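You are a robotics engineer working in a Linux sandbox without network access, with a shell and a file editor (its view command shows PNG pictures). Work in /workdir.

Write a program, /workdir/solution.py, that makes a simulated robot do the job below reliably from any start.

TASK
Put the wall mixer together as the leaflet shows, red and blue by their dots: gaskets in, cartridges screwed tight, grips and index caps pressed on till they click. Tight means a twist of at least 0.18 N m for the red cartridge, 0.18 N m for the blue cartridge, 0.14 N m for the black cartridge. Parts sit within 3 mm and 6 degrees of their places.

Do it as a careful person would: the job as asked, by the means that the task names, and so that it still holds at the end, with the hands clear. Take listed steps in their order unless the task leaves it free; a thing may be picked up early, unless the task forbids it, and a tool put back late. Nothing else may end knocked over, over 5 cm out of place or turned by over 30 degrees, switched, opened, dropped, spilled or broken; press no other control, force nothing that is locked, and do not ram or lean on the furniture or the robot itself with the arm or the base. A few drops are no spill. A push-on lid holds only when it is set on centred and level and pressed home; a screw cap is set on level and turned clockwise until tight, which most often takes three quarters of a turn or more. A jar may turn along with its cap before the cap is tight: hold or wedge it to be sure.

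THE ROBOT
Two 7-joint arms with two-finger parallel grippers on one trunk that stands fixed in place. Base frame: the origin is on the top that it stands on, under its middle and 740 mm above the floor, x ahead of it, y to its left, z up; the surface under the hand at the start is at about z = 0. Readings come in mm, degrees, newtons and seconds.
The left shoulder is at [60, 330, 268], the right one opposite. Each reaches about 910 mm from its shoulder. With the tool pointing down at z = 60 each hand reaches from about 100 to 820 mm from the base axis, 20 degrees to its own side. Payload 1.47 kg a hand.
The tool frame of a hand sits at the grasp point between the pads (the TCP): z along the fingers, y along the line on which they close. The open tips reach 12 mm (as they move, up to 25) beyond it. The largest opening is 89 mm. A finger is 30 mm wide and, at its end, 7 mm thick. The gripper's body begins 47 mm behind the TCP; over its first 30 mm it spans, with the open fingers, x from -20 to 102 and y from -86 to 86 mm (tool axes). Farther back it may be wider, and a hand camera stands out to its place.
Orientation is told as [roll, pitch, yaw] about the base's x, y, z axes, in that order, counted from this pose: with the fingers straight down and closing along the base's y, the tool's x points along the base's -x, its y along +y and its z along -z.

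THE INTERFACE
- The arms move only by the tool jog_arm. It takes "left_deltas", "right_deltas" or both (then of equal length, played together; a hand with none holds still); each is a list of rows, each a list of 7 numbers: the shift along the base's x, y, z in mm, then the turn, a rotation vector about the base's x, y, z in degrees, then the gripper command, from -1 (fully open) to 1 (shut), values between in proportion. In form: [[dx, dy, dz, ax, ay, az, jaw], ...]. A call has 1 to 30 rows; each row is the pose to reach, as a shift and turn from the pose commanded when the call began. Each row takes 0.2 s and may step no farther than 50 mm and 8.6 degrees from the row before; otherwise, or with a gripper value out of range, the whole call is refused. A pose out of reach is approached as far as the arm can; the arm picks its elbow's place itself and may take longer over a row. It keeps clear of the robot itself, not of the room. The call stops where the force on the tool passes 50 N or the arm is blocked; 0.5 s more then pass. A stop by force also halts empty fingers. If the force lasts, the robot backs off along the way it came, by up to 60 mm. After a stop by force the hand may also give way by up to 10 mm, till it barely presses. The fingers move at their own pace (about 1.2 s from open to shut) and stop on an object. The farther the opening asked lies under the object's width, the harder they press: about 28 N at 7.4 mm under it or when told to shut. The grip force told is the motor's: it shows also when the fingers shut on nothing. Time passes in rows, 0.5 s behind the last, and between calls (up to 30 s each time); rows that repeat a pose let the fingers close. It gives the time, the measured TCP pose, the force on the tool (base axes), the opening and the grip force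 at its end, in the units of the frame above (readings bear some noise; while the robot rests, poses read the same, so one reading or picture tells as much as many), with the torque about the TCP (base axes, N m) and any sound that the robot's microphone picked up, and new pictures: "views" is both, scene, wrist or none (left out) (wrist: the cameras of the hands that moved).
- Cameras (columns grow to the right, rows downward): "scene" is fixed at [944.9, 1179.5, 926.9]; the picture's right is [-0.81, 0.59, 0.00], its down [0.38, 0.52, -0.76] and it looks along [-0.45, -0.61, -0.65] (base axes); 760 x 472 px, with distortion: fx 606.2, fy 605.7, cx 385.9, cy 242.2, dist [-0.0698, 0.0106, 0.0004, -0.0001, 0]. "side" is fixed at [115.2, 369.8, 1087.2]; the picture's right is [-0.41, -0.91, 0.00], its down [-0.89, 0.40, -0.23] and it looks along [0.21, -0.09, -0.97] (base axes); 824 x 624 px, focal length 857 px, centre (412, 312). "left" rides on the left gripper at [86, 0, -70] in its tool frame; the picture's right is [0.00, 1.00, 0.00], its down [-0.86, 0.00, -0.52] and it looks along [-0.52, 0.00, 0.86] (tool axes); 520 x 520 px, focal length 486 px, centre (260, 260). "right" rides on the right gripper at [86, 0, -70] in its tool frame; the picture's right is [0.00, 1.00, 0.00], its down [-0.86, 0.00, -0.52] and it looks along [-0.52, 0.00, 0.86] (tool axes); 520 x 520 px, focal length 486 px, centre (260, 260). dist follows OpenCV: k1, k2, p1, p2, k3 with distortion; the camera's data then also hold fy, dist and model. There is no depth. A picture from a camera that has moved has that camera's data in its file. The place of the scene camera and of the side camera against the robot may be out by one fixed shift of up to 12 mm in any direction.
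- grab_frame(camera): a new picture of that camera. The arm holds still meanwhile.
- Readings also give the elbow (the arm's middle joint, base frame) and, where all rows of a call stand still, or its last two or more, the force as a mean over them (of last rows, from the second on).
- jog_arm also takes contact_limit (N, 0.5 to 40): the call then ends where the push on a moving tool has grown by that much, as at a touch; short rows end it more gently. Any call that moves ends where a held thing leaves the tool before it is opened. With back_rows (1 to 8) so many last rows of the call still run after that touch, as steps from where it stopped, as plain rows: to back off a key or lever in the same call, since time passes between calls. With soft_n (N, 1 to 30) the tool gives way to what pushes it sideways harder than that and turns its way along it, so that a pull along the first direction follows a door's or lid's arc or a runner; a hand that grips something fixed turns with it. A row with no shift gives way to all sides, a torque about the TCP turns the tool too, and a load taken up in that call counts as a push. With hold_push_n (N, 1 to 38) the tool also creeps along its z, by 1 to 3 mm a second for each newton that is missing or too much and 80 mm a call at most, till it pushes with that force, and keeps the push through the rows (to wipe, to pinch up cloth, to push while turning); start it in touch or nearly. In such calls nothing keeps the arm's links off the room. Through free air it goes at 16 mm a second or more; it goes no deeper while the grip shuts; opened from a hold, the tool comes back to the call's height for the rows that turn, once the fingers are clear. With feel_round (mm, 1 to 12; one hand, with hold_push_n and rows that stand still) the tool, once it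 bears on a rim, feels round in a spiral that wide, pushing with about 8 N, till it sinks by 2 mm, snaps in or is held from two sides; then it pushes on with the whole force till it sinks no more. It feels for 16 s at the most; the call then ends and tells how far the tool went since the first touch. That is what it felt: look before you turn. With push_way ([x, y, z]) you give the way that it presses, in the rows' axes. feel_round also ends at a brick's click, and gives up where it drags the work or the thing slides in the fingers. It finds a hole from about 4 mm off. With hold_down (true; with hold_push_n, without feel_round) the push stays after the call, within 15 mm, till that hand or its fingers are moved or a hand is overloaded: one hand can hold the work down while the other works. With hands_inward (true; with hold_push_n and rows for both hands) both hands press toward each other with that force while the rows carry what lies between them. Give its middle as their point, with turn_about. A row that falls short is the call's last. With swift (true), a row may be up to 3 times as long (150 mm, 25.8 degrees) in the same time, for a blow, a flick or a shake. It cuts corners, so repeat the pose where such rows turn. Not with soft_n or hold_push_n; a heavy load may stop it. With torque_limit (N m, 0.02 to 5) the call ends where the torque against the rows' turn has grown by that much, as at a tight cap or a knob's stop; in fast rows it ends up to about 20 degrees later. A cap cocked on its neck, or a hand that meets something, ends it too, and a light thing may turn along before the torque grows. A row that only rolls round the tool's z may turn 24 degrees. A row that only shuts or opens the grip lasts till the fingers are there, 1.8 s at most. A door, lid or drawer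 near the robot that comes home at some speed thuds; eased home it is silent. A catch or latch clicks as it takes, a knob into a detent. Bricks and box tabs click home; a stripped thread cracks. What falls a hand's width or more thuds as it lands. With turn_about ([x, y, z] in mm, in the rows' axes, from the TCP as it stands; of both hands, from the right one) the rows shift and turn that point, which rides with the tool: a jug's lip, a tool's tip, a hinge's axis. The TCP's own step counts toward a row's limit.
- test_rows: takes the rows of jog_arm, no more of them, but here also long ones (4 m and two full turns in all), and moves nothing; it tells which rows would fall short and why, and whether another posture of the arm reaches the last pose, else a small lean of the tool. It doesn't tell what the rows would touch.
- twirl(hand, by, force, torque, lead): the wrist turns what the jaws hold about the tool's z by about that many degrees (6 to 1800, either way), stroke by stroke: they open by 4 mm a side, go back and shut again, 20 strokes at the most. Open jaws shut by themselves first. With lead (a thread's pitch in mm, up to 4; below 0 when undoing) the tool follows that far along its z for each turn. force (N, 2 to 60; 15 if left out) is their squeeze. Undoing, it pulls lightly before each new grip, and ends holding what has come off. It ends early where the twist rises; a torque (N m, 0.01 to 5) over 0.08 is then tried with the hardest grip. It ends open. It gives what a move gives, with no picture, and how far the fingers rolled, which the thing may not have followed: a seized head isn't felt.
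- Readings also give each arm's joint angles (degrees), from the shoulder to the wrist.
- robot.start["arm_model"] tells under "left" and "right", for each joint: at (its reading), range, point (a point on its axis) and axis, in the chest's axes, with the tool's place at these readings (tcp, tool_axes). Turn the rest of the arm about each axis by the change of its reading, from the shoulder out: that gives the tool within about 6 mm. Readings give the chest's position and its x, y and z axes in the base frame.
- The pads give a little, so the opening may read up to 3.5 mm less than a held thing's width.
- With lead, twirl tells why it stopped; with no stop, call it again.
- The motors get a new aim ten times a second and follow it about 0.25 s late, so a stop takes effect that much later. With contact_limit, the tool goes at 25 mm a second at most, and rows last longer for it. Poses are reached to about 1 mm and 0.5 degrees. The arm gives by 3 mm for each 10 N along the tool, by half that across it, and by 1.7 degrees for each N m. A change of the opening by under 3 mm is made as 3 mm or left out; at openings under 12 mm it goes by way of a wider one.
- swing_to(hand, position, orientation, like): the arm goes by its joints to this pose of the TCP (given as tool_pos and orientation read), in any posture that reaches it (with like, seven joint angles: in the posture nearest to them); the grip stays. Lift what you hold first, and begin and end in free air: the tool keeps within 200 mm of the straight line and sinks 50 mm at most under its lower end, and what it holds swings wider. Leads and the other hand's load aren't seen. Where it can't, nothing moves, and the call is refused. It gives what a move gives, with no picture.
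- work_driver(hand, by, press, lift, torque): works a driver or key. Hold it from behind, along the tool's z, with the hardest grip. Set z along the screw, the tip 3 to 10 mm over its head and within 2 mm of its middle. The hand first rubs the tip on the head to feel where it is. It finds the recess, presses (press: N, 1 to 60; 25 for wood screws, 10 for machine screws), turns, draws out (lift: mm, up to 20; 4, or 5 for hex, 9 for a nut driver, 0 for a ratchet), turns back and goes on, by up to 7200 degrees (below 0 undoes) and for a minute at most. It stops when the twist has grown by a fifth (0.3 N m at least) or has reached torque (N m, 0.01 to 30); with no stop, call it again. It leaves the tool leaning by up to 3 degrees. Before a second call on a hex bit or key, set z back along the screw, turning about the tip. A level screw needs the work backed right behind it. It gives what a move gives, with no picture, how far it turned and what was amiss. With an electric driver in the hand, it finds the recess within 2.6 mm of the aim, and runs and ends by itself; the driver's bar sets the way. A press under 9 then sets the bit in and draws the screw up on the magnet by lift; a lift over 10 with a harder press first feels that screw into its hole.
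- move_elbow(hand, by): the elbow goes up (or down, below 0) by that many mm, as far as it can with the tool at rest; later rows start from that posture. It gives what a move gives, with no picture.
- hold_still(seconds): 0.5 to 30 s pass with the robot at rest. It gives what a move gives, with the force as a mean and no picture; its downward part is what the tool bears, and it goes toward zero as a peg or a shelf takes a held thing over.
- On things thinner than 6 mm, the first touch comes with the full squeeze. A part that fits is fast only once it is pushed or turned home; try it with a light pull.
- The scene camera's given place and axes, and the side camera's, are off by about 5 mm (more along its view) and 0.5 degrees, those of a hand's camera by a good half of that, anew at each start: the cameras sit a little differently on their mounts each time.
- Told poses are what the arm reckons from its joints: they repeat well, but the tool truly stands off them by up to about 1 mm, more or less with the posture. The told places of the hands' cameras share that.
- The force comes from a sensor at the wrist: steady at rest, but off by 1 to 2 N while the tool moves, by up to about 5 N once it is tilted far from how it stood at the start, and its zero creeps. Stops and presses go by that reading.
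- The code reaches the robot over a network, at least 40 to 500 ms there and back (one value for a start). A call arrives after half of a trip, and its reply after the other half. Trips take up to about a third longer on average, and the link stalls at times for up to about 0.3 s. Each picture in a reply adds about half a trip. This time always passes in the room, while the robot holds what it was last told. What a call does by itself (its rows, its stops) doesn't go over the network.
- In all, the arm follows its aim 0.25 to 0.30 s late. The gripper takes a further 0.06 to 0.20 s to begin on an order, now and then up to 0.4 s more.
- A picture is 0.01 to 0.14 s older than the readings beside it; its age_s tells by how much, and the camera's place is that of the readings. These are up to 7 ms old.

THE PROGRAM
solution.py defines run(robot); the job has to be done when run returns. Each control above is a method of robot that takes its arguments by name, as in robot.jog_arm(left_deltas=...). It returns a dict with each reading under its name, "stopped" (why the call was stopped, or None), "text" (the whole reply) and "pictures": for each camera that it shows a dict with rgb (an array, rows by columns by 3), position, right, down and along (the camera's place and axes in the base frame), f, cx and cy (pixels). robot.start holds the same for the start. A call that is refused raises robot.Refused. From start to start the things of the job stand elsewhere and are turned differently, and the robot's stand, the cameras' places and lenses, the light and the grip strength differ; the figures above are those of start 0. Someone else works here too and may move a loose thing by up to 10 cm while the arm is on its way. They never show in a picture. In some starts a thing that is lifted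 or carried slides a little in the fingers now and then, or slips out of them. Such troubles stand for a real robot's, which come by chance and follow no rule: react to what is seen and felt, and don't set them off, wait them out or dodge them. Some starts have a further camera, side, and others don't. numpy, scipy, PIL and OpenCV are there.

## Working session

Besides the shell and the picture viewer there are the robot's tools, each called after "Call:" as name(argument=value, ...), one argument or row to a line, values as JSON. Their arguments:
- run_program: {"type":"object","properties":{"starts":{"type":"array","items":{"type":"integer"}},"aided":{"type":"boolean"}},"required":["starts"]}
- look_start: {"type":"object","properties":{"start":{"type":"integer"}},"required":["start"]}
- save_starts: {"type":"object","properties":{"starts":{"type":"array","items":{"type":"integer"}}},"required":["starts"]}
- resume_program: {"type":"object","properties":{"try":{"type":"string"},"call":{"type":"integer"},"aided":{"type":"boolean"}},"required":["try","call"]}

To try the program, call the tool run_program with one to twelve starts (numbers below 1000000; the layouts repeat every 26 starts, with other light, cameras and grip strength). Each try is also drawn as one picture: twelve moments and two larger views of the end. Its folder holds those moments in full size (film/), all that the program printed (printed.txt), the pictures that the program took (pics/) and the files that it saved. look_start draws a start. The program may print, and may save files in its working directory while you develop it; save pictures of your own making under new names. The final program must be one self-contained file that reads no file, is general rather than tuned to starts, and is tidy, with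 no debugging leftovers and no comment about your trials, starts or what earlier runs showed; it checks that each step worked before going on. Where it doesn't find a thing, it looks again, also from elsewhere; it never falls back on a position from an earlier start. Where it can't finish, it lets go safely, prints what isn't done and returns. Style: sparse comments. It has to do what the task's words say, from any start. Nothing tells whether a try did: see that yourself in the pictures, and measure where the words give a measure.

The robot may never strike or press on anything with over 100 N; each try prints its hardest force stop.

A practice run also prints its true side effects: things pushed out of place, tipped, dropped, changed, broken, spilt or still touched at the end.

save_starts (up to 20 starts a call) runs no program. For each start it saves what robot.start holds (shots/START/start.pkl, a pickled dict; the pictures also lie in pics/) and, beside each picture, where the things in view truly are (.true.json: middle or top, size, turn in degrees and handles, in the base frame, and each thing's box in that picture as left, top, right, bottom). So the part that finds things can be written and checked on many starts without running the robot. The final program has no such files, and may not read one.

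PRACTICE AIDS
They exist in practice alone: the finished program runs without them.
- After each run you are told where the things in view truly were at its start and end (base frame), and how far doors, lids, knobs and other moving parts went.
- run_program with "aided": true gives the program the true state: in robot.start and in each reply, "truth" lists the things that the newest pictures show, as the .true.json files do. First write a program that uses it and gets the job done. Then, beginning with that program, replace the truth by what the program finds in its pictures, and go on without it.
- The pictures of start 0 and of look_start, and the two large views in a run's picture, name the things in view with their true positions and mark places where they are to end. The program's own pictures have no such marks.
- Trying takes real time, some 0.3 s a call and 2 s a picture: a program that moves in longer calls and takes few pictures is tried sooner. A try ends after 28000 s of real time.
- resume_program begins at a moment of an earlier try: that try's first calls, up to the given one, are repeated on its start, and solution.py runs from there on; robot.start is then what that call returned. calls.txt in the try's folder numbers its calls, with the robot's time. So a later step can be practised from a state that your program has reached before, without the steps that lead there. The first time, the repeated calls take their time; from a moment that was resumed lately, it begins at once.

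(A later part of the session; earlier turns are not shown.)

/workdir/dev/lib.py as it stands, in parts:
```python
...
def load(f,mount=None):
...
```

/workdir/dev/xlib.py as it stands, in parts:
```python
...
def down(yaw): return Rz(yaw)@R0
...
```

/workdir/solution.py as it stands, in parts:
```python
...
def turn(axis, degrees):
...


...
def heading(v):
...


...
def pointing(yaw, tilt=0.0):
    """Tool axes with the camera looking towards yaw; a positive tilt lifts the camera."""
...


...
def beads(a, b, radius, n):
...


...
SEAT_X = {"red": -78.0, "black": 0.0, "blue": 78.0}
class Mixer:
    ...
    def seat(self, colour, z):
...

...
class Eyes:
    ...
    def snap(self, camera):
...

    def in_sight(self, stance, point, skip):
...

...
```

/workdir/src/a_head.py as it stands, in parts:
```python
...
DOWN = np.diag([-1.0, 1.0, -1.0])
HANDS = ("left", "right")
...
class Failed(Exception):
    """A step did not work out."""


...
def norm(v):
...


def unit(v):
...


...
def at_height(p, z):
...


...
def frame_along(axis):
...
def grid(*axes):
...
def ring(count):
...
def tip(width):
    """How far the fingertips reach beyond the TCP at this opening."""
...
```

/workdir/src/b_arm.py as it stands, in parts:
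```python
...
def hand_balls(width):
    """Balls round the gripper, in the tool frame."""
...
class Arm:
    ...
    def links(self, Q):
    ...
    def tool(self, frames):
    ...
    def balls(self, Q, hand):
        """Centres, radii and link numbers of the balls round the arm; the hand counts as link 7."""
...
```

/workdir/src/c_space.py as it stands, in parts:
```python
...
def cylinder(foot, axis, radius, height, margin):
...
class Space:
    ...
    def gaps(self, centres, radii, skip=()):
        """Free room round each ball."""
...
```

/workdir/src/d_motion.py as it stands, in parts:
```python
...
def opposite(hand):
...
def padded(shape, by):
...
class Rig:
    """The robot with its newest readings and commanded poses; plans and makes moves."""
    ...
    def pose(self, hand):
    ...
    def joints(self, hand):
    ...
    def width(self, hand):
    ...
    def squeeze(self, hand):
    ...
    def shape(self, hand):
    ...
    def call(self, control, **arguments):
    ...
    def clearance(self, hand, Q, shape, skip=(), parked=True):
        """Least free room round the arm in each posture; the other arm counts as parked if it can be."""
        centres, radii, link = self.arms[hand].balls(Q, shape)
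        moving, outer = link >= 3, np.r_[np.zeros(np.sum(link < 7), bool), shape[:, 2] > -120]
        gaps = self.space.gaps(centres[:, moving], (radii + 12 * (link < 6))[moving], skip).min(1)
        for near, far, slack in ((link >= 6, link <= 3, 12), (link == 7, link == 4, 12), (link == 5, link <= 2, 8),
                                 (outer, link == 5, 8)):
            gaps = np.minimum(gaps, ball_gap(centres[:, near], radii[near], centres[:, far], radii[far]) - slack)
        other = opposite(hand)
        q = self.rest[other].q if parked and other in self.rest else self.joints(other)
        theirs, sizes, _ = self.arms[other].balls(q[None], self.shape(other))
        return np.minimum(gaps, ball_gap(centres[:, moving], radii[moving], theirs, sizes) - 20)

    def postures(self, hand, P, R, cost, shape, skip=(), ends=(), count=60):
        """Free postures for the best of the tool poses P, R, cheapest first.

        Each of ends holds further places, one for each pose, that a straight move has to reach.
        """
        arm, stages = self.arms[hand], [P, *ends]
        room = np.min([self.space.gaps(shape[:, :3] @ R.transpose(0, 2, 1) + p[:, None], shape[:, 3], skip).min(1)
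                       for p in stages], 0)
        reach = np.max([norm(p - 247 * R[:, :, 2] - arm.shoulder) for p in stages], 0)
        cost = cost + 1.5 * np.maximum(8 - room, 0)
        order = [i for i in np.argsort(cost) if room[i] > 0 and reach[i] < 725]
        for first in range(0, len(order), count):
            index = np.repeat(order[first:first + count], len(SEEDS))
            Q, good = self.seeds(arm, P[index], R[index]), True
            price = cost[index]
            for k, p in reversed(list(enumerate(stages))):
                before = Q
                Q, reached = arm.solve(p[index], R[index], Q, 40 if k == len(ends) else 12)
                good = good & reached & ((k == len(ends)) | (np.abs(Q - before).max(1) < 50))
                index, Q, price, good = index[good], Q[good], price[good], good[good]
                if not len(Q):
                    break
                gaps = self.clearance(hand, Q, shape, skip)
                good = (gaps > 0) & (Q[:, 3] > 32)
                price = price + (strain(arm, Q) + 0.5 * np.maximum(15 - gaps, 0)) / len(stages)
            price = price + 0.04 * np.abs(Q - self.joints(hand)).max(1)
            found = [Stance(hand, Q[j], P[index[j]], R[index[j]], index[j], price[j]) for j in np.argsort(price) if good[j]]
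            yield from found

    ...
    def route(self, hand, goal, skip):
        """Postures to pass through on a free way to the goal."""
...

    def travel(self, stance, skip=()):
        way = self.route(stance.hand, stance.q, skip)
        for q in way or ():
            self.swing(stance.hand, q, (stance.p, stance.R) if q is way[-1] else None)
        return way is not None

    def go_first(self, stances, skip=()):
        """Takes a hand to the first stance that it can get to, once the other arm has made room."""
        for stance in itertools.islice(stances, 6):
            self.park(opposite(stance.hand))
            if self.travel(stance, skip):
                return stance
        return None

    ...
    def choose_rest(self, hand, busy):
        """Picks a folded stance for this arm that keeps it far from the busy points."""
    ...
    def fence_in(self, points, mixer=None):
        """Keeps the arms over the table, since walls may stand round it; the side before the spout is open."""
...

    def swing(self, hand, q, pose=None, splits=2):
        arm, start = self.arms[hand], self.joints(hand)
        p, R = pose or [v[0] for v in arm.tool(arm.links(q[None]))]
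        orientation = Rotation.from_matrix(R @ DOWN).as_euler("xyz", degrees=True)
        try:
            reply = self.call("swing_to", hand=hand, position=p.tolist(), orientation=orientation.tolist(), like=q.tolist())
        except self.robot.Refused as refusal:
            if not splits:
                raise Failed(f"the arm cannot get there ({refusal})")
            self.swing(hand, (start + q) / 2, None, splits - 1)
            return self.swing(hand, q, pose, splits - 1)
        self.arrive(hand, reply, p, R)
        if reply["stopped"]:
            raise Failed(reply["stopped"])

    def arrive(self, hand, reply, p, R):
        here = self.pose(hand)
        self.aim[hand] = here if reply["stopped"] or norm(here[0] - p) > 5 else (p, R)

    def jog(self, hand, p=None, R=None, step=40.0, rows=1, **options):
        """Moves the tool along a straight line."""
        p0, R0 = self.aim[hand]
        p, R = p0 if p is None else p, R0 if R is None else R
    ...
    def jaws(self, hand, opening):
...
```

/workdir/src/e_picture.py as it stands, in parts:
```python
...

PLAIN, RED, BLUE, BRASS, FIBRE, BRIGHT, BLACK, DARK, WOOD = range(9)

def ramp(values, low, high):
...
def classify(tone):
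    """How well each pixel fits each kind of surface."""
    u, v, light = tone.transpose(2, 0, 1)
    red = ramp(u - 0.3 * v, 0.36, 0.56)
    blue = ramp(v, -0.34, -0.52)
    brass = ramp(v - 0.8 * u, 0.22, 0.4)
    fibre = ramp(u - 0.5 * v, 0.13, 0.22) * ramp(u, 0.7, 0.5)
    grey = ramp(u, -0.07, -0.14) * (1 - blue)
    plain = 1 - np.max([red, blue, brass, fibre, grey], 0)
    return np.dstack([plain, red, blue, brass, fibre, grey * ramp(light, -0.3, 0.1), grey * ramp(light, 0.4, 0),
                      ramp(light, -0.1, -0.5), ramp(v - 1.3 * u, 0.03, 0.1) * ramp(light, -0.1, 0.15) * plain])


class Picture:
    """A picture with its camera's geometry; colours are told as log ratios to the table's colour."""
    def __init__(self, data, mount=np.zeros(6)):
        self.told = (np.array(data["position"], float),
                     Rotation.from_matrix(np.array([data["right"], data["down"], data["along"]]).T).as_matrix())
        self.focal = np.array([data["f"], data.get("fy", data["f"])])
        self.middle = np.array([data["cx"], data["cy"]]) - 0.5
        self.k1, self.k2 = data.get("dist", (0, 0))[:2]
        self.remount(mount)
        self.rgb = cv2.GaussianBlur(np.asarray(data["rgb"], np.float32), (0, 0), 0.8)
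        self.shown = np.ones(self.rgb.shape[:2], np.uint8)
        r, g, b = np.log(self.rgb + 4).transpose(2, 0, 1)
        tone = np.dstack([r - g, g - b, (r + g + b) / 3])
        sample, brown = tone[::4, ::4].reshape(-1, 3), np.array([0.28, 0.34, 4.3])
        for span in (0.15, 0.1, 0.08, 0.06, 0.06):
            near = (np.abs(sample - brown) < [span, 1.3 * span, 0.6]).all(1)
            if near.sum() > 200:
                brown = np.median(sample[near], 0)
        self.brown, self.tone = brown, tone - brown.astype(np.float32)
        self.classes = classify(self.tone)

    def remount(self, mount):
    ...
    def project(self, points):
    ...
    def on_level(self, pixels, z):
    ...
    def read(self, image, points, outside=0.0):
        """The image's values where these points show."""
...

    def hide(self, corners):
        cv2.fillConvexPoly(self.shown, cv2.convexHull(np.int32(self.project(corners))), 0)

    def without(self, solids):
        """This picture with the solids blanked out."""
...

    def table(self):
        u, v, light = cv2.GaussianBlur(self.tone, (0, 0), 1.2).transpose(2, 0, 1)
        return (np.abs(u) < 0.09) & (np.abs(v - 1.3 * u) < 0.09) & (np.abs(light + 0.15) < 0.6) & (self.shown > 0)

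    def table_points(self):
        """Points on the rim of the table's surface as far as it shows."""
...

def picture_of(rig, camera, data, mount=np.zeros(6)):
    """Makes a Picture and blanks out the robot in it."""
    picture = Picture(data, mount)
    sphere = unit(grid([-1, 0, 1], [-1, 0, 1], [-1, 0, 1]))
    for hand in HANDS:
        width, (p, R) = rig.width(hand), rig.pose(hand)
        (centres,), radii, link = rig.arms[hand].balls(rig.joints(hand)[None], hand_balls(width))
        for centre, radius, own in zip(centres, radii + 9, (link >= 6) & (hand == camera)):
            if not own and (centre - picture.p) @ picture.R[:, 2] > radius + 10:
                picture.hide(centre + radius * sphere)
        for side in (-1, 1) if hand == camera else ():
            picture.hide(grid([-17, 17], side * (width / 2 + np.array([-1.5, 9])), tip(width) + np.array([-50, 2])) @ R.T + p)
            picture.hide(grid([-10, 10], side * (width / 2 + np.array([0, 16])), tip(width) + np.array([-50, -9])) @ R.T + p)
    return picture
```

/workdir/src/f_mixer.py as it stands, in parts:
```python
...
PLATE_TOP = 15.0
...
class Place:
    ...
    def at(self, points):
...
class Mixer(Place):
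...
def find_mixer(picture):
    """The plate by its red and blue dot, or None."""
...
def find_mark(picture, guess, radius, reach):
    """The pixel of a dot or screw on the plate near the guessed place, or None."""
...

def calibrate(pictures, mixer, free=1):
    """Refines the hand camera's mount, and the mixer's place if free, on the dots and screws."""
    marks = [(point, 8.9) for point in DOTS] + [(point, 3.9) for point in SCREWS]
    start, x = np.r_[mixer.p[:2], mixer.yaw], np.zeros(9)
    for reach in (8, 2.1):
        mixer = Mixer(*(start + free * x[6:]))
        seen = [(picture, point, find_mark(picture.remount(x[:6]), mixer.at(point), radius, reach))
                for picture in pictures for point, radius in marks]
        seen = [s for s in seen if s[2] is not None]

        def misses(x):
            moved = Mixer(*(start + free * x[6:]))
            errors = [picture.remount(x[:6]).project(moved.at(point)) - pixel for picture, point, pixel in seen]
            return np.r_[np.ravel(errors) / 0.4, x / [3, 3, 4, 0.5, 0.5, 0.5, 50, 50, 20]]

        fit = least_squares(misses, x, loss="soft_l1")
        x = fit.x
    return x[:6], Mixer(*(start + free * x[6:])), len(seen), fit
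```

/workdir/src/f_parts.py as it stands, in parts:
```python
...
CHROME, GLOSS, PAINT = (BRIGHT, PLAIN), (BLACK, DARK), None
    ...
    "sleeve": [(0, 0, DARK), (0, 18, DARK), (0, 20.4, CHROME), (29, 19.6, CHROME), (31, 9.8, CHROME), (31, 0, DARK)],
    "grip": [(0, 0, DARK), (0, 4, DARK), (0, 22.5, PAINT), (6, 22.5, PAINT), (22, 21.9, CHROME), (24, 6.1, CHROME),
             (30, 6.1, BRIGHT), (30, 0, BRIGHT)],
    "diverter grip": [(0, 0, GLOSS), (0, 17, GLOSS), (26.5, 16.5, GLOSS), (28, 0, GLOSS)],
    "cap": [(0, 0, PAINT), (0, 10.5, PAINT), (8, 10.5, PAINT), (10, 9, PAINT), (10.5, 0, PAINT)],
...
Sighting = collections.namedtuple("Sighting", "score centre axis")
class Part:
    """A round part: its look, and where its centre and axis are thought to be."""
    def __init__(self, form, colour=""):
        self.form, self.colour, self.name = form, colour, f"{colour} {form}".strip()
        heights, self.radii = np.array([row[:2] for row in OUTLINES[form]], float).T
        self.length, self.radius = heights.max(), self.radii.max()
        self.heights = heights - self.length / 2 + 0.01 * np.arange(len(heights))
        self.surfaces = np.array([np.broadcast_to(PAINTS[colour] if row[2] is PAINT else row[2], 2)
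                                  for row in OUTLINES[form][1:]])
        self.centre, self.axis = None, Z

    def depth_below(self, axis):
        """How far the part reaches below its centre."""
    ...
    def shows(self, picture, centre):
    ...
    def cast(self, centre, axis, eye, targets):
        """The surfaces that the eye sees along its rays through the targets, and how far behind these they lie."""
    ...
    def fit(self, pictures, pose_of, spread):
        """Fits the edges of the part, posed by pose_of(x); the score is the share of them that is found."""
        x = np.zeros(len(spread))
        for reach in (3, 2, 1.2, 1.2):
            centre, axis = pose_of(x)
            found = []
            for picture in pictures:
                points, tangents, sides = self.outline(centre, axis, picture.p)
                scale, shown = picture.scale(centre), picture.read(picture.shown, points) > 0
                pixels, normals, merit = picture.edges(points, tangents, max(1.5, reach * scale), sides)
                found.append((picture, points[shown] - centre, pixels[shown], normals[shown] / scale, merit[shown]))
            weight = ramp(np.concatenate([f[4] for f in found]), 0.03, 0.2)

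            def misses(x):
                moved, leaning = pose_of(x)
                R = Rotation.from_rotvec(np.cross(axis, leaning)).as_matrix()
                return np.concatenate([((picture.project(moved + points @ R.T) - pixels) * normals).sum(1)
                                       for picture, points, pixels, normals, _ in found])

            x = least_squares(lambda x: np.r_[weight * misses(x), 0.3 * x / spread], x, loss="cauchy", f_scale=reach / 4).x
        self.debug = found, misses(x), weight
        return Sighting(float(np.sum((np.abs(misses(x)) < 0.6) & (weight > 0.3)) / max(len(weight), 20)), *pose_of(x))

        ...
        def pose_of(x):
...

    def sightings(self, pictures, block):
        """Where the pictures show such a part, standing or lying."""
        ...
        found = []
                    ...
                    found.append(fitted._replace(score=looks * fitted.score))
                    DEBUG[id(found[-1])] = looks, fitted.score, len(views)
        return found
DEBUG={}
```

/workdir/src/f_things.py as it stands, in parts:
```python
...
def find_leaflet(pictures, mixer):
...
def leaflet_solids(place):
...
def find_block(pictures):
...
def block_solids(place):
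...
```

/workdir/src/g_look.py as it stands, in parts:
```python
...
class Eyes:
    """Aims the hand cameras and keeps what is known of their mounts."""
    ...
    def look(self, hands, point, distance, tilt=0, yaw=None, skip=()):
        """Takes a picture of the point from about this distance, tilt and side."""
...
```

```bash
cd /workdir && python3 - <<'EOF'
s=open('/workdir/src/d_motion.py').read()
a=s.index('    def swing(');b=s.index('    def arrive(')
s=s[:a]+'''    def swing(self, hand, q, pose=None, splits=1):
        """Goes to this posture by the joints; tells whether the robot found a way."""
        arm, start = self.arms[hand], self.joints(hand)
        p, R = pose or [v[0] for v in arm.tool(arm.links(q[None]))]
        orientation = Rotation.from_matrix(R @ DOWN).as_euler("xyz", degrees=True)
        try:
            reply = self.call("swing_to", hand=hand, position=p.tolist(), orientation=orientation.tolist(), like=q.tolist())
        except self.robot.Refused:
            return splits > 0 and self.swing(hand, (start + q) / 2, None, splits - 1) and self.swing(hand, q, pose, splits - 1)
        self.arrive(hand, reply, p, R)
        if reply["stopped"]:
            raise Failed(reply["stopped"])
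        return True

'''+s[b:]
a=s.index('    def travel(');b=s.index('    def go_first(')
s=s[:a]+'''    def travel(self, stance, skip=()):
        way = self.route(stance.hand, stance.q, skip)
        return way is not None and all(self.swing(stance.hand, q, (stance.p, stance.R) if q is way[-1] else None) for q in way)

'''+s[b:]
s=s.replace("((link >= 6, link <= 3, 12),","((link >= 6, link <= 3, 22),")
s=s.replace("good = (gaps > 0) & (Q[:, 3] > 32)","good = (gaps > 0) & (Q[:, 3] > 32) & (Q[:, 3] < 173)")
s=s.replace('''else (p, R)

    def jog''','''else (p, R)
        if "left the tool" in (reply["stopped"] or ""):
            raise Failed("the part slipped out of the fingers")

    def jog''')
open('/workdir/src/d_motion.py','w').write(s)

s=open('/workdir/src/e_picture.py').read()
s=s.replace("DARK, WOOD = range(9)","DARK, WOOD, TINT = range(10)")
s=s.replace('''    return np.dstack([plain, red, blue, brass, fibre, grey * ramp(light, -0.3, 0.1), grey * ramp(light, 0.4, 0),
                      ramp(light, -0.1, -0.5), ramp(v - 1.3 * u, 0.03, 0.1) * ramp(light, -0.1, 0.15) * plain])''','''    wood = ramp(v - 1.3 * u, 0.03, 0.1) * ramp(light, -0.1, 0.15) * plain
    tint = np.maximum(ramp(u - 0.3 * v, 0.12, 0.3), ramp(v, -0.26, -0.42))
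    return np.dstack([plain, red, blue, brass, fibre, grey * ramp(light, -0.3, 0.1), grey * ramp(light, 0.4, 0),
                      ramp(light, -0.1, -0.5), wood, tint])''')
s=s.replace('''        self.shown = np.ones(self.rgb.shape[:2], np.uint8)
''','''        self.shown, self.robot = np.ones(self.rgb.shape[:2], np.uint8), []
''')
a=s.index('    def hide(');b=s.index('    def table(')
s=s[:a]+'''    def without(self, solids=()):
        """This picture with the robot and the solids blanked out."""
        picture = copy.copy(self)
        picture.shown = np.ones_like(self.shown)
        for corners in self.robot + [(grid(*np.outer(half + 1, [-1, 1]))[:, None] + radius * ring(12)).reshape(-1, 3) @ R.T + centre
                                     for centre, R, half, radius, _ in solids]:
            cloud = np.linspace(corners[:, None], corners[::len(corners) // 9 + 1], 12).reshape(-1, 3)
            cloud = cloud[(cloud - self.p) @ self.R[:, 2] > 10]
            if len(cloud):
                cv2.fillConvexPoly(picture.shown, cv2.convexHull(np.int32(self.project(cloud))), 0)
        return picture

'''+s[b:]
a=s.index('def picture_of')
s=s[:a]+'''def picture_of(rig, camera, data, mount=np.zeros(6)):
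    """Makes a Picture that knows where the robot stood."""
    picture = Picture(data, mount)
    sphere = unit(grid([-1, 0, 1], [-1, 0, 1], [-1, 0, 1]))
    for hand in HANDS:
        width, (p, R) = rig.width(hand), rig.pose(hand)
        (centres,), radii, link = rig.arms[hand].balls(rig.joints(hand)[None], hand_balls(width))
        apart = (link < 6) | (hand != camera)
        picture.robot += [centre + (radius + 9) * sphere for centre, radius in zip(centres[apart], radii[apart])]
        for side in (-1, 1) if hand == camera else ():
            for finger in (grid([-16, 16], [-0.7, 8], [-50, 1]), grid([-10, 10], [0, 16], [-50, -9])):
                picture.robot.append((finger + [0, width / 2, tip(width)]) * [1, side, 1] @ R.T + p)
    return picture
'''
open('/workdir/src/e_picture.py','w').write(s)

s=open('/workdir/src/f_parts.py').read()
s=s.replace("(0, 22.5, PAINT), (6, 22.5, PAINT)","(0, 22.5, TINT), (6, 22.5, TINT)")
s=s.replace('''        self.debug = found, misses(x), weight
        return Sighting(float(np.sum((np.abs(misses(x)) < 0.6) & (weight > 0.3)) / max(len(weight), 20)), *pose_of(x))''','''        agree = (np.abs(misses(x)) < max(0.6, 1.1 / scale)) & (weight > 0.3)
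        return Sighting(float(agree.sum() / max(len(weight), 20)), *pose_of(x))''')
s=s.replace('''                    DEBUG[id(found[-1])] = looks, fitted.score, len(views)
''','').replace("DEBUG={}\n","")
s=s.replace('''        self.centre, self.axis = None, Z
''','''        self.centre, self.axis, self.redness, self.fitted = None, Z, 0.0, False

    def foot(self):
        return self.centre - self.axis * self.length / 2

    def solids(self):
        pieces = [(0, 14, 9), (14, 28, 15), (28, 52, 9)] if self.form == "cartridge" else [(0, self.length, self.radius)]
        return [cylinder(self.foot() + low * self.axis, self.axis, r, high - low, 1.5) for low, high, r in pieces]
''')
s=s.replace('''    def sightings(self''','''    def band_redness(self, picture):
        """Above zero where the grip's band shows red, below zero where it shows blue."""
        points = self.foot() + 3 * self.axis + self.radius * ring(36) @ frame_along(self.axis).T
        classes = picture.read(picture.classes, points[self.cast(self.centre, self.axis, picture.p, points)[0] == TINT])
        return float(np.sum(classes[:, RED] - classes[:, BLUE]))

    def sightings(self''')
open('/workdir/src/f_parts.py','w').write(s)

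s=open('/workdir/src/f_mixer.py').read()
s=s.replace("find_mark(picture.remount(x[:6]), mixer.at(point), radius, reach))\n                for picture in pictures for","find_mark(picture, mixer.at(point), radius, reach))\n                for picture in [p.remount(x[:6]).without() for p in pictures] for")
s=s.replace("len(seen), fit","len(seen)")
open('/workdir/src/f_mixer.py','w').write(s)
EOF
cat > src/h_table.py <<'EOF'


class Table:
    """What is known of the things on the table."""

    def __init__(self, rig, parts):
        self.rig, self.eyes, self.parts = rig, Eyes(rig), parts
        self.hands, self.calibrated, self.overview = HANDS, set(), []
        self.mixer = self.block = None

    def explore(self):
        """Finds the mixer and the leaflet from high above, then calibrates the camera and finds the parts."""
        rig = self.rig
        scene = picture_of(rig, "scene", rig.now["pictures"]["scene"]).without()
        rim, middle = scene.table_points(), scene.on_level(scene.middle, 0)
        rig.fence_in(rim)
        for hand in HANDS:
            rig.jog(hand, at_height(rig.aim[hand][0], 420))
        rig.space.floor = 280
        self.share_out(middle, [middle + 350 * Z])
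        for point in middle + np.vstack([30 * X, -170 * ring(6), 340 * ring(8)]):
            picture = self.eyes.look(self.hands[:1], point, 520, 31)
            self.mixer = picture and find_mixer(picture.without())
            if self.mixer:
                break
        else:
            raise Failed("the mixer is nowhere to be seen")
        rig.fence_in(rim, self.mixer)
        rig.space.solids["mixer"] = self.mixer.solids()
        self.share_out(self.mixer.p, self.mixer.at(grid([-450, -225, 0, 225, 450], [-200, 100], [350])))
        pictures = self.sweep([[-330, -130], [-330, 110], [-110, 170], [110, 170], [310, 110], [310, -130], [100, -150], [-100, -150]])
        leaflet = find_leaflet(self.cleared(pictures), self.mixer)
        if not leaflet:
            raise Failed("the leaflet's stand is not found, so the arms cannot keep clear of it")
        rig.space.solids["leaflet"], rig.space.floor = leaflet_solids(leaflet), 70
        self.calibrate(self.hands[0])
        self.take_stock([picture.remount(self.eyes.mount[self.hands[0]]) for picture in pictures])
        rig.space.floor = 0

    def share_out(self, work, busy):
        """Makes the arm nearer to the work the main one and finds both a place to rest."""
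        rig = self.rig
        self.hands = sorted(HANDS, key=lambda hand: norm(rig.arms[hand].shoulder - work))
        rig.rest.clear()
        for hand in reversed(self.hands):
            rig.choose_rest(hand, np.vstack([busy, rig.arms[opposite(hand)].shoulder + 200 * Z]))

    def sweep(self, spots):
        pictures = [self.eyes.look(self.hands[:1], self.mixer.at([x, y, 0]), 520, 31) for x, y in spots]
        return [picture for picture in pictures if picture]

    def calibrate(self, hand):
        pictures = []
        while hand not in self.calibrated:
            before = len(pictures)
            for x, distance, yaw in ((-95, 210, 0), (-95, 210, 90), (0, 330, 90), (95, 210, 90), (95, 210, 180), (0, 330, 270)):
                picture = self.eyes.look([hand], self.mixer.at([x, -20, PLATE_TOP]), distance, 0,
                                         self.mixer.yaw + yaw + 7 * before, ["mixer"])
                pictures += [picture] if picture else []
            mount, mixer, marks = calibrate(pictures, self.mixer, not self.calibrated)
            if marks >= 8:
                self.eyes.mount[hand], self.mixer = mount, mixer
                self.rig.space.solids["mixer"] = mixer.solids()
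                self.calibrated.add(hand)
            elif before or not pictures:
                raise Failed("too few of the plate's marks show to calibrate the camera")

    def cleared(self, pictures):
        """The pictures without all that is neither the block nor a loose part."""
        solids = [solid for thing, group in self.rig.space.solids.items() for solid in group
                  if thing != "block" and getattr(thing, "fitted", True)]
        return [picture.without(solids) for picture in pictures]

    def take_stock(self, pictures):
        solids = self.rig.space.solids
        for picture in self.cleared(pictures):
            for spot in picture.spots(BLACK, 70, 24, 0.25):
                solids.setdefault("clutter", []).append(cylinder(at_height(spot, 0), Z, 65, 50, 8))
        self.block = find_block(self.cleared(pictures)) or self.block
        solids["block"] = block_solids(self.block) if self.block else []
        self.overview += pictures
        return self.notice(pictures)

    def notice(self, pictures):
        """Brings the places of the loose parts up to date, and gives those that show."""
        pictures, seen = self.cleared(pictures), []
        kinds = {part.name: part for part in self.parts if not part.fitted}
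        claims = [(sighting, name) for name, part in kinds.items() for sighting in part.sightings(pictures, self.block)]
        for sighting, name in sorted(claims, key=lambda claim: -claim[0].score):
            def doubt(part):
                if part.centre is None:
                    return 0.2
                way = norm(part.centre - sighting.centre)
                return 0.12 + way / 1000 + 0.25 * (way > 20 and not any(part.shows(p, part.centre) for p in pictures))

            part = min((p for p in self.parts if p.name == name and not p.fitted and p not in seen), key=doubt, default=None)
            if part and sighting.score > doubt(part) and all(norm(sighting.centre - p.centre) > p.radius + 8 for p in seen):
                stayed = part.centre is not None and norm(part.centre - sighting.centre) < 10
                self.put(part, sighting.centre, sighting.axis)
                part.redness = stayed * part.redness + sum(part.band_redness(p) for p in pictures)
                seen.append(part)
        return seen

    def put(self, part, centre, axis=Z):
        part.centre, part.axis = centre, axis
        self.rig.space.solids[part] = part.solids()

    def seek(self, part):
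        """Looks for a part that is not where it was: first round that place, then all over the table."""
        last, part.centre = part.centre, None
        for yaw in (None, 0, 120, 240) if last is not None else ():
            picture = self.eyes.look(self.hands[:1], at_height(last, 10), 380, 15, yaw, [part])
            if picture and part in self.take_stock([picture]):
                return
        for spots in (grid([-330, -110, 110, 330], [-150, 130]), grid([-560, 520], [-180, 40, 260]),
                      grid([-300, 0, 300], [-320, 340])):
            if part in self.take_stock(self.sweep(spots)):
                return
        raise Lost(f"the {part.name} is nowhere to be seen")

    def free_spots(self, part):
        """Bare places on the table where the main hand can take a part from above, the handiest first."""
        rig = self.rig
        spots = self.mixer.at(grid(np.arange(-450, 451, 30), np.arange(-300, 241, 30), [0]))
        reach = norm((spots - rig.arms[self.hands[0]].shoulder)[:, :2])
        room = np.minimum(rig.space.gaps(spots + 90 * Z, 0, [part]), rig.space.distance(spots + 5 * Z, [part]))
        around = spots[:, None] + np.vstack([20 * ring(4), 55 * ring(10)])
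        bare = np.max([picture.read(picture.table(), around) for picture in self.cleared(self.overview)], 0).mean(1)
        cost = np.abs(reach - 400) / 10 + norm(spots - self.mixer.p) / 30 - room / 2
        chosen = []
        for i in np.argsort(cost):
            if room[i] > 55 and bare[i] > 0.9 and 250 < reach[i] < 620 and all(norm(spots[i] - p) > 80 for p in chosen):
                chosen.append(spots[i])
        return np.array(chosen[:8]).reshape(-1, 3)
EOF
python3 - <<'EOF'
s=open('/workdir/src/a_head.py').read()
s=s.replace('''    """A step did not work out."""
''','''    """A step did not work out, but may be tried again."""


class Lost(Exception):
    """The job cannot go on."""
''')
open('/workdir/src/a_head.py','w').write(s)
EOF
grep -h -i "feel\|snap" runs/0*/printed.txt | cut -c1-300 | head -20
```

```text
push t 199.5 [336.5, 189.4, 134.5] [-0.1, 0.5, 134.9] F [-5.8, -2.6, 20.0] T [-0.06, 0.18, 0.0] w 43.3 24.0 ['heard: snap']
push t 241.1 [334.7, 191.7, 184.7] [0.1, 0.0, 135.0] F [-13.1, 5.9, 29.3] T [0.26, 0.38, 0.04] w 0.0 22.0 ['heard: snap']
```

```bash
cd /workdir && python3 - <<'EOF'
s=open('/workdir/src/d_motion.py').read()
a=s.index('        room = np.min([self.space.gaps');b=s.index('        for first in range(0, len(order)')
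s=s[:a]+'''        centres = np.concatenate([shape[:, :3] @ R.transpose(0, 2, 1) + p[:, None] for p in stages], 1)
        radii = np.tile(shape[:, 3], len(stages))
        room = (self.space.distance(centres, skip) - radii).min(1)
        free = (room > 0) & (self.space.gaps(centres, radii, self.space.solids).min(1) > 0)
        reach = np.max([norm(p - 247 * R[:, :, 2] - arm.shoulder) for p in stages], 0)
        cost = cost + 3 * np.maximum(6 - room, 0)
        order = [i for i in np.argsort(cost) if free[i] and reach[i] < 725 and cost[i] < np.inf]
'''+s[b:]
open('/workdir/src/d_motion.py','w').write(s)
EOF
cat > src/i_handle.py <<'EOF'


# Taking and setting down

# For a standing part: the height that is pinched, the least height of the fingertips, and the width there.
PINCH = {"gasket": (2, -2, 31.4), "cartridge": (23, 17.5, 26), "sleeve": (20, 9, 40), "grip": (15, 6, 44),
         "diverter grip": (18, 7, 34), "cap": (6.5, 2, 21)}
Grasps = collections.namedtuple("Grasps", "P R cost width opening")


def pinches(point, yaws, tilts, best_tilt, low, width, spare=13):
    """Tool poses that pinch the point with the fingertips no lower than low."""
    yaw, tilt, shift = grid(yaws, tilts, [-11, -7, -3.5, 0, 3.5, 7, 11]).T
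    R = pointing(yaw, tilt)
    rise = R[:, 2, 0]
    depth = np.minimum((low + 15 * np.abs(rise) + shift * rise - point[2]) / R[:, 2, 2], 12)
    P = point - shift[:, None] * R[:, :, 0] - (tip(width) - depth)[:, None] * R[:, :, 2]
    cost = 2 * np.abs(shift) + 0.6 * np.abs(tilt - best_tilt(yaw)) - 2 * depth + 0.2 * np.maximum(-tilt, 0)
    return Grasps(P, R, np.where(depth > 2.5, cost, np.inf), width, width + spare)


def standing_grasps(part, tilts=(0,)):
    height, low, width = PINCH[part.form]
    foot = part.foot()
    return pinches(foot + height * Z, np.arange(0, 360, 15), tilts, np.zeros_like, foot[2] + low, width)


def leaning_grasps(part):
    return standing_grasps(part, np.arange(-50, 61, 10))


def side_grasps(part, lean=55):
    point = part.centre - 4 * part.axis * (part.form == "cartridge")
    bearing, level = heading(part.axis), part.centre[2] - part.depth_below(part.axis)
    return pinches(point, [bearing, bearing + 180], np.arange(-60, 61, 5), lambda yaw: np.where(yaw == bearing, lean, -lean),
                   level + 2, PINCH[part.form][2], 15)


def end_grasps(part):
    level = part.centre[2] - part.depth_below(part.axis)
    return pinches(part.centre, heading(part.axis) + np.array([-90, 90]), np.arange(-30, 31, 10), np.zeros_like,
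                   level + 2, part.length + 1)


class Handler:
    """Picks parts up, holds them and sets them down."""

    def __init__(self, table):
        self.table, self.rig, self.eyes = table, table.rig, table.eyes
        self.hand, self.part = table.hands[0], None
        self.centre = self.axis = None

    def put_downs(self, hand, part, centre, axis, tilt, opening):
        """Stances over free spots for a part held at this centre and axis in the tool frame."""
        spots = self.table.free_spots(part)
        rank, yaw = grid(np.arange(len(spots)), np.arange(0, 360, 30)).T
        R = pointing(yaw, tilt)
        places = spots[rank.astype(int)] + part.depth_below(pointing(0, tilt) @ axis) * Z
        inward = unit(self.rig.arms[self.table.hands[0]].shoulder - places) * [1, 1, 0]
        P = places - R @ centre
        cost = 3 * rank - 20 * (R @ axis * inward).sum(1)
        return self.rig.postures(hand, P + 50 * Z, R, cost, hand_balls(opening), [part], [P, P - 60 * R[:, :, 2]], 24)

    def plans(self, part, reaches_seat):
        """Ways to take the part, the best first: a stance, the grasps it belongs to, and the tilt to set it down at."""
        def upright(stance):
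            axis = part.axis @ stance.R
            return np.degrees(np.arctan2(axis[0], -axis[2]))

        def unturned(stance):
            return np.degrees(np.arcsin(stance.R[2, 0]))

        main, helper = self.table.hands
        if part.axis[2] > 0.9:
            ways = [(main, standing_grasps, None), (main, leaning_grasps, upright),
                    (helper, standing_grasps, None), (helper, leaning_grasps, upright)]
            ways = ways[::2] + ways[1::2] if part.form == "gasket" else ways
        else:
            ways = [(hand, *way) for hand in (main, helper) for way in (
                (side_grasps, upright), (lambda part: side_grasps(part, 0), unturned), (end_grasps, unturned))]
        for hand, method, tilt_of in ways:
            if not tilt_of and not reaches_seat(hand):
                continue
            P, R, cost, _, opening = method(part)
            back, tried = R[:, :, 2], {}
            for stance in self.rig.postures(hand, P - 70 * back, R, cost, hand_balls(opening), [part], [P - 25 * back, P, P + 60 * Z]):
                tilt = tilt_of and tilt_of(stance)
                key = tilt_of and round(tilt)
                if tilt_of and key not in tried:
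                    held = (part.centre - P[stance.index]) @ stance.R, part.axis @ stance.R
                    tried[key] = abs(tilt) < 72 and any(self.put_downs(hand, part, *held, tilt, opening))
                if tried.get(key, True) and self.eyes.in_sight(stance, part.centre, [part, "block"]):
                    yield stance, method, tilt

    def approach(self, part, reaches_seat):
        for stance, method, tilt in itertools.islice(self.plans(part, reaches_seat), 12):
            self.table.calibrate(stance.hand)
            if self.rig.go_first([stance]):
                self.hand = stance.hand
                return stance, method, tilt
        raise Lost(f"no hand can get at the {part.name}")

    def fetch(self, choose, reaches_seat):
        """Ends with the chosen part hanging upright in a hand; first moves or stands it up if need be."""
        for _ in range(12):
            part = choose()
            if part.centre is None:
                self.table.seek(part)
                continue
            stance, method, tilt = self.approach(part, reaches_seat)
            planned = method(part)
            self.rig.jaws(self.hand, planned.opening)
            centre, axis = part.centre, part.axis
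            if part not in self.table.notice([self.eyes.snap(self.hand)]):
                self.table.seek(part)
            elif norm(part.centre - centre) < 4 and part.axis @ axis > 0.98 and choose() is part:
                grasps = method(part)
                self.take(part, grasps.P[stance.index], grasps.R[stance.index], grasps.width)
                if tilt is None:
                    return part
                self.set_down(tilt)
        raise Failed("the part could not be taken")

    def take(self, part, p, R, width):
        rig, hand = self.rig, self.hand
        rig.jog(hand, p - 38 * R[:, 2], R)
        rig.jog(hand, p, step=4, contact_limit=5)
        if norm(rig.pose(hand)[0] - p) > 3:
            raise Failed(f"the fingers met something on the way to the {part.name}")
        if part.form == "gasket":
            self.pinch_lightly(width)
        else:
            rig.jaws(hand, width - 10)
            if abs(rig.width(hand) - width) > 5 or rig.squeeze(hand) < 8:
                raise Failed(f"the fingers missed the {part.name}")
        here, R = rig.pose(hand)
        self.part, self.centre, self.axis = part, (part.centre - here) @ R * [1, 0, 1], part.axis @ R
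        rig.load[hand] = beads(*(self.centre + np.outer([-1, 1], self.axis) * max(part.length / 2 - part.radius, 4)), part.radius, 3)
        del rig.space.solids[part]
        rig.jog(hand, p + 16 * Z, step=4)
        rig.jog(hand, p + 60 * Z, step=15)
        self.check_hold()

    def pinch_lightly(self, width):
        """Feels for the opening that just holds a gasket; it does not stay in a firm grip."""
        rig, hand, asked = self.rig, self.hand, width + 0.3
        for _ in range(25):
            rig.jaws(hand, asked)
            if 0.35 < rig.squeeze(hand) < 1.6:
                return
            asked += 0.2 if rig.squeeze(hand) > 1 else -0.2
            rig.jaws(hand, width + 5)
        raise Failed("the fingers missed the gasket")

    def check_hold(self):
        """Looks how the part sits in the fingers."""
        picture, (p, R) = self.eyes.snap(self.hand).without(), self.rig.pose(self.hand)

        def pose_of(x):
            return p + R @ (self.centre + [x[0], x[3], x[1]]), R @ turn(Y, x[2]) @ self.axis

        match = self.part.match(picture, p + R @ self.centre, [R @ self.axis], 8)
        fitted = self.part.fit([picture], pose_of, np.array([3, 3, 5, 0.5]))
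        print("   HOLD %.2f %.2f" % (match.score, fitted.score), self.centre.round(1), ((match.centre - p) @ R - self.centre).round(1),
              ((fitted.centre - p) @ R - self.centre).round(2), "%.1f" % np.degrees(np.cross(self.axis, fitted.axis @ R)[1]))
        if self.part.form == "gasket" and match.score < 0.3:
            raise Failed("the gasket stayed behind")

    def let_go(self, spare=14):
        rig, hand = self.rig, self.hand
        p, R = rig.pose(hand)
        self.table.put(self.part, p + R @ self.centre, R @ self.axis)
        rig.load[hand], self.part = np.zeros((0, 4)), None
        rig.jaws(hand, rig.width(hand) + spare)

    def back_off(self, by=60):
        p, R = self.rig.aim[self.hand]
        self.rig.jog(self.hand, p - by * R[:, 2], step=20)

    def set_down(self, tilt):
        rig, hand = self.rig, self.hand
        stance = rig.go_first(self.put_downs(hand, self.part, self.centre, self.axis, tilt, rig.width(hand) + 14))
        if not stance:
            raise Failed("there is no free spot in reach")
        rig.jog(hand, stance.p - 40 * Z, step=15)
        rig.jog(hand, stance.p - 56 * Z, step=1, contact_limit=3)
        self.let_go()
        self.back_off()
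EOF
cat > src/j_job.py <<'EOF'


# Assembly

STEPS = [(form, colour) for form, colours in (
    ("gasket", ("red", "blue")), ("cartridge", SEAT_X), ("sleeve", SEAT_X), ("grip", ("red",)),
    ("diverter grip", ("black",)), ("grip", ("blue",)), ("cap", ("red", "blue"))) for colour in colours]
# Height of each part's foot where it meets what is on the seat, and where it is home.
LEVELS = {"gasket": (99, 96), "cartridge": (99, 86), "sleeve": (138, 88), "grip": (138, 126.5),
          "diverter grip": (137, 125.5), "cap": (157, 151)}


class Assembly(Handler):

    def seat_stances(self, hand, part, colour, centre, axis, opening):
        entry, home = LEVELS[part.form]
        R = pointing(np.arange(0, 360, 15), np.degrees(np.arctan2(axis[0], -axis[2])))
        P = self.table.mixer.seat(colour, part.length / 2) - R @ centre
        skip = ["mixer", part] + [p for p in self.table.parts if p.fitted == colour]
        return self.rig.postures(hand, P + (entry + 35) * Z, R, np.zeros(len(R)), padded(hand_balls(opening), 4), skip, [P + home * Z])

    def foot_height(self):
        p, R = self.rig.pose(self.hand)
        return (p + R @ self.centre)[2] - self.part.length / 2

    def install(self, form, colour):
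        rig, table = self.rig, self.table

        def choose():
            loose = [p for p in table.parts if p.form == form and p.colour in ("", colour) and not p.fitted]
            if form == "grip":
                return max(loose, key=lambda p: p.redness * (1 if colour == "red" else -1))
            return min(loose, key=lambda p: p.centre is None)

        def reaches_seat(hand):
            part, (_, low, width) = choose(), PINCH[form]
            return any(self.seat_stances(hand, part, colour, (tip(width) + low - part.length / 2) * Z, -Z, width + 14))

        part = self.fetch(choose, reaches_seat)
        hand, (entry, home) = self.hand, LEVELS[form]
        stance = rig.go_first(self.seat_stances(hand, part, colour, self.centre, self.axis, rig.width(hand) + 14))
        if not stance:
            raise Failed("no way to the seat")
        self.check_hold()
        rig.jog(hand, stance.p - 29 * Z, step=10)
        rig.jog(hand, stance.p - (38 + entry - home) * Z, step=0.7 if form == "gasket" else 1.5, contact_limit=3)
        print("   FOOT %.1f" % self.foot_height())
        if form in ("grip", "diverter grip", "cap") or (form != "gasket" and self.foot_height() > {"cartridge": 94, "sleeve": 91}[form]):
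            rig.jog(hand, rows=4, hold_push_n=16, feel_round=3)
            print("   FOOT %.1f" % self.foot_height())
        self.let_go()
        part.fitted = colour
        table.put(part, table.mixer.seat(colour, home + part.length / 2))
        if form == "cartridge":
            for _ in range(3):
                reply = rig.call("twirl", hand=hand, by=1800, force=15, torque=0.35, lead=1.8)
                rig.aim[hand] = rig.pose(hand)
                if reply["stopped"]:
                    break
        if form in ("grip", "diverter grip", "cap"):
            top = table.mixer.seat(colour, entry + part.length + tip(0))
            rig.jog(hand, at_height(rig.aim[hand][0], top[2] + 8), step=15)
            rig.jaws(hand, 0)
            rig.jog(hand, top - 20 * Z, step=1.5, contact_limit=3)
            print("   TOP %.1f" % (rig.pose(hand)[0][2] - tip(0)))
            rig.jog(hand, rows=12, hold_push_n=38)
            print("   TOP %.1f" % (rig.pose(hand)[0][2] - tip(0)))
        self.back_off(70)
        self.eyes.snap(hand)

    def recover(self):
        rig, hand = self.rig, self.hand
        part = self.part
        if part:
            rig.load[hand], self.part = np.zeros((0, 4)), None
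            self.table.put(part, part.centre, part.axis)
        rig.jaws(hand, max(rig.width(hand) + 10, 40))
        self.back_off(40)


def run(robot):
    parts = [Part(form, colour if form in ("cartridge", "diverter grip", "cap") else "") for form, colour in STEPS]
    table = Table(Rig(robot), parts)
    table.explore()
    assembly = Assembly(table)
    for form, colour in STEPS:
        for attempt in range(4):
            print("STEP", form, colour, attempt)
            try:
                assembly.install(form, colour)
                break
            except Failed as trouble:
                print("FAILED", trouble)
                assembly.recover()
            except Lost as trouble:
                print("LOST", trouble)
                break
EOF
cat > dev/hook.py <<'EOF'


import pickle,time,sys,traceback
LOG={'n':0,'last':[],'sum':[]}
_picture_of=picture_of
def picture_of(rig,camera,data,mount=np.zeros(6)):
    d={k:v for k,v in data.items() if k!='rgb'}
    f=sys._getframe(1);names=[];held=None
    while f:
        names.append(f.f_code.co_name);me=f.f_locals.get('self')
        if isinstance(me,Handler) and me.part: held=(me.part.form,me.part.colour,me.centre,me.axis)
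        if isinstance(me,Table): LOG['table']=me
        f=f.f_back
    tag=[n for n in names if n not in('snap','look','<listcomp>')][0];m=LOG['table'].mixer
    pickle.dump({'pic':d,'png':cv2.imencode('.png',data['rgb'][...,::-1])[1],'camera':camera,'mount':mount,'tag':tag,'truth':LOG['last'],'held':held,'mixer':m and (*m.p[:2],m.yaw),'step':LOG.get('step'),'state':{k:v for k,v in rig.now.items() if k not in('pictures','truth','text')}},open(f"x_{LOG['n']:03d}.pkl",'wb'))
    info=''
    if held and LOG['last']:
        p,R=rig.pose(camera);c=p+R@held[2];t=min(LOG['last'],key=lambda t:norm(c-t['centre']))
        info=f"true {t['name']} off {((t['centre']-c)@R).round(1)} tilt {t['tilt']}"
    print('   pic',LOG['n'],tag,info);LOG['n']+=1
    return _picture_of(rig,camera,data,mount)
_notice=Table.notice
def notice(self,pictures):
    old={p:p.centre for p in self.parts};seen=_notice(self,pictures)
    print('   seen',[(p.name,np.round(p.centre).astype(int).tolist(),'new' if old[p] is None else round(float(norm(p.centre-old[p])),1))+((round(p.redness,1),) if p.form=='grip' else ())+((round(float(p.axis[2]),2),) if p.axis[2]<.99 else ()) for p in seen]);return seen
Table.notice=notice
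class Spy:
    def __init__(s,r): s.r=r;s.start=r.start;s.Refused=r.Refused;LOG['last']=r.start.get('truth',[])
    def __getattr__(s,name):
        f=getattr(s.r,name)
        def g(**k):
            LOG['calls']=LOG.get('calls',0)+1
            try: r=f(**k)
            except s.Refused as e: print('   !! REFUSED',name,str(e)[:200],{a:np.round(b).tolist() for a,b in k.items() if a in('position','like')});raise
            if name=='grab_frame': LOG['last']=r.get('truth',[]);return r
            h=k.get('hand') or ('left' if 'left_deltas' in k else 'right')
            extra=[l[:200].replace('stopped: the force on the tool changed by as much as was asked','TOUCH').split('; the commanded')[0] for l in r['text'].split('\n') if not l.startswith(('left_','right_','chest','time_s','stops so far')) and 'joints allow' not in l]
            o={a:b for a,b in k.items() if a not in('hand','position','orientation','like') and 'deltas' not in a}
            dq=f" dq {np.abs(np.array(k['like'])-r[h+'_joint angles']).max():.0f}" if 'like' in k else ''
            LOG['t']=r['time_s']
            print(f"   #{LOG['calls']} {r['time_s']:.0f} {name[:5]} {h[0]}",r[h+'_tool_pos'],np.round(r[h+'_orientation']).astype(int).tolist(),*(('q',np.round(r[h+'_joint angles']).astype(int).tolist(),dq) if name!='jog_arm' else ()),'F',r[h+'_ft_force'],'w',r[h+'_grip_width'],r[h+'_gripper_force'],o or '',extra or '')
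            return r
        return g
_print=print
def print(*a,**k):
    t=' '.join(map(str,a))
    if t.startswith('STEP'): LOG['step']=t[5:]
    elif not t.startswith(' ') or '!!' in t: LOG['sum'].append(f"[{LOG.get('step')} @{LOG.get('t',0):.0f}] {t.strip()[:70]}")
    _print(*a,**k)
_run=run
def run(robot):
    try: _run(Spy(robot))
    except Exception: _print(traceback.format_exc());LOG['sum'].append('EXC '+traceback.format_exc()[-200:])
    _print(' '*2500);_print('SUMMARY t=%.0f cpu=%.0f'%(LOG.get('t',0),time.process_time()),' | '.join(LOG['sum'])[:900])
EOF
cat > build <<'EOF'
#!/bin/bash
cd /workdir; cat src/*.py "$@" > solution.py; python3 -m py_compile solution.py && wc -l solution.py
EOF
chmod +x build; ./build dev/hook.py
```

```text
1439 solution.py
```

Call:
run_program(
  starts=[0],
  aided=true,
)

```text
start 0: the program ran to its end; ended at 1261 s after 521 calls; force stops 0; side effects: none; picture: runs/022_start0/film.png
truly, at the start (base frame, mm): fibre gasket middle [406.0, 497.0, 20.0], turned -139.0 degrees; chrome sleeve middle [261.0, 297.0, 16.0], turned -178.0 degrees; fibre gasket middle [353.0, 452.0, 20.0], turned -139.0 degrees; chrome sleeve middle [233.0, -25.0, 16.0], turned -16.0 degrees; chrome sleeve middle [109.0, 13.0, 16.0], turned 147.0 degrees; red cartridge middle [511.0, 384.0, 13.0], turned -83.0 degrees; red banded grip middle [54.0, 178.0, 15.0], turned -73.0 degrees; red index cap middle [598.0, 659.0, 5.0], turned -50.0 degrees; blue cartridge middle [712.0, 387.0, 13.0], turned 91.0 degrees; blue banded grip middle [272.0, 60.0, 15.0], turned -170.0 degrees; blue index cap middle [664.0, 550.0, 5.0], turned -54.0 degrees; black cartridge middle [415.0, 433.0, 32.0], turned -105.0 degrees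; black diverter grip middle [204.0, 100.0, 14.0], turned 55.0 degrees; wall mixer leaflet middle [520.0, 14.0, 133.0], turned -129.0 degrees; cartridge block middle [397.0, 455.0, 11.0], turned -139.0 degrees
truly, at the end (base frame, mm): fibre gasket middle [444.0, 303.0, 98.0], turned 179.0 degrees; chrome sleeve middle [328.0, 364.0, 16.0], turned 112.0 degrees; fibre gasket middle [334.0, 192.0, 98.0], turned 134.0 degrees; chrome sleeve middle [445.0, 302.0, 104.0], turned -1.0 degrees; chrome sleeve middle [334.0, 192.0, 104.0], turned 147.0 degrees; red cartridge middle [444.0, 303.0, 112.0], turned 15.0 degrees; red banded grip middle [36.0, 92.0, 16.0], turned -20.0 degrees; red index cap middle [445.0, 301.0, 136.0], turned -33.0 degrees; blue cartridge middle [334.0, 192.0, 112.0], turned -143.0 degrees; blue banded grip middle [334.0, 192.0, 142.0], turned -168.0 degrees; blue index cap middle [334.0, 192.0, 156.0], turned -44.0 degrees; black cartridge middle [389.0, 247.0, 111.0], turned -118.0 degrees; black diverter grip middle [204.0, 100.0, 14.0], turned 55.0 degrees; wall mixer leaflet middle [520.0, 14.0, 133.0], turned -129.0 degrees; cartridge block middle [397.0, 455.0, 11.0], turned -139.0 degrees
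                                                                                                                                                                                                                                                                                                                                                                                                                                                                                                                                                                                                                                                                                                                                                                                                                                                                                                                                                                                                                                                                                                                                                                                                                                                                                                                                                                                                                                                                                                                                                                                                                                       
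SUMMARY t=1260 cpu=112 [gasket blue 0 @121] FAILED the gasket stayed behind | [gasket blue 1 @183] FAILED the gasket stayed behind | [gasket blue 2 @328] LOST the gasket is nowhere to be seen | [cartridge red 0 @399] !! REFUSED swing_to it found no way there; nothing moved {'position':  | [sleeve black 0 @825] !! REFUSED swing_to it found no way there; nothing moved {'position':  | [sleeve black 0 @825] !! REFUSED swing_to it found no way there; nothing moved {'position':  | [sleeve black 0 @825] !! REFUSED swing_to it found no way there; nothing moved {'position':  | [sleeve black 0 @825] !! REFUSED swing_to it found no way there; nothing moved {'position':  | [sleeve black 0 @825] !! REFUSED swing_to it found no way there; nothing moved {'position':  | [sleeve black 0 @825] !! REFUSED swing_to it found no way there; nothing moved {'position':  | [sleeve black 0 @825] !! REFUSED swing_to it found no way there
```

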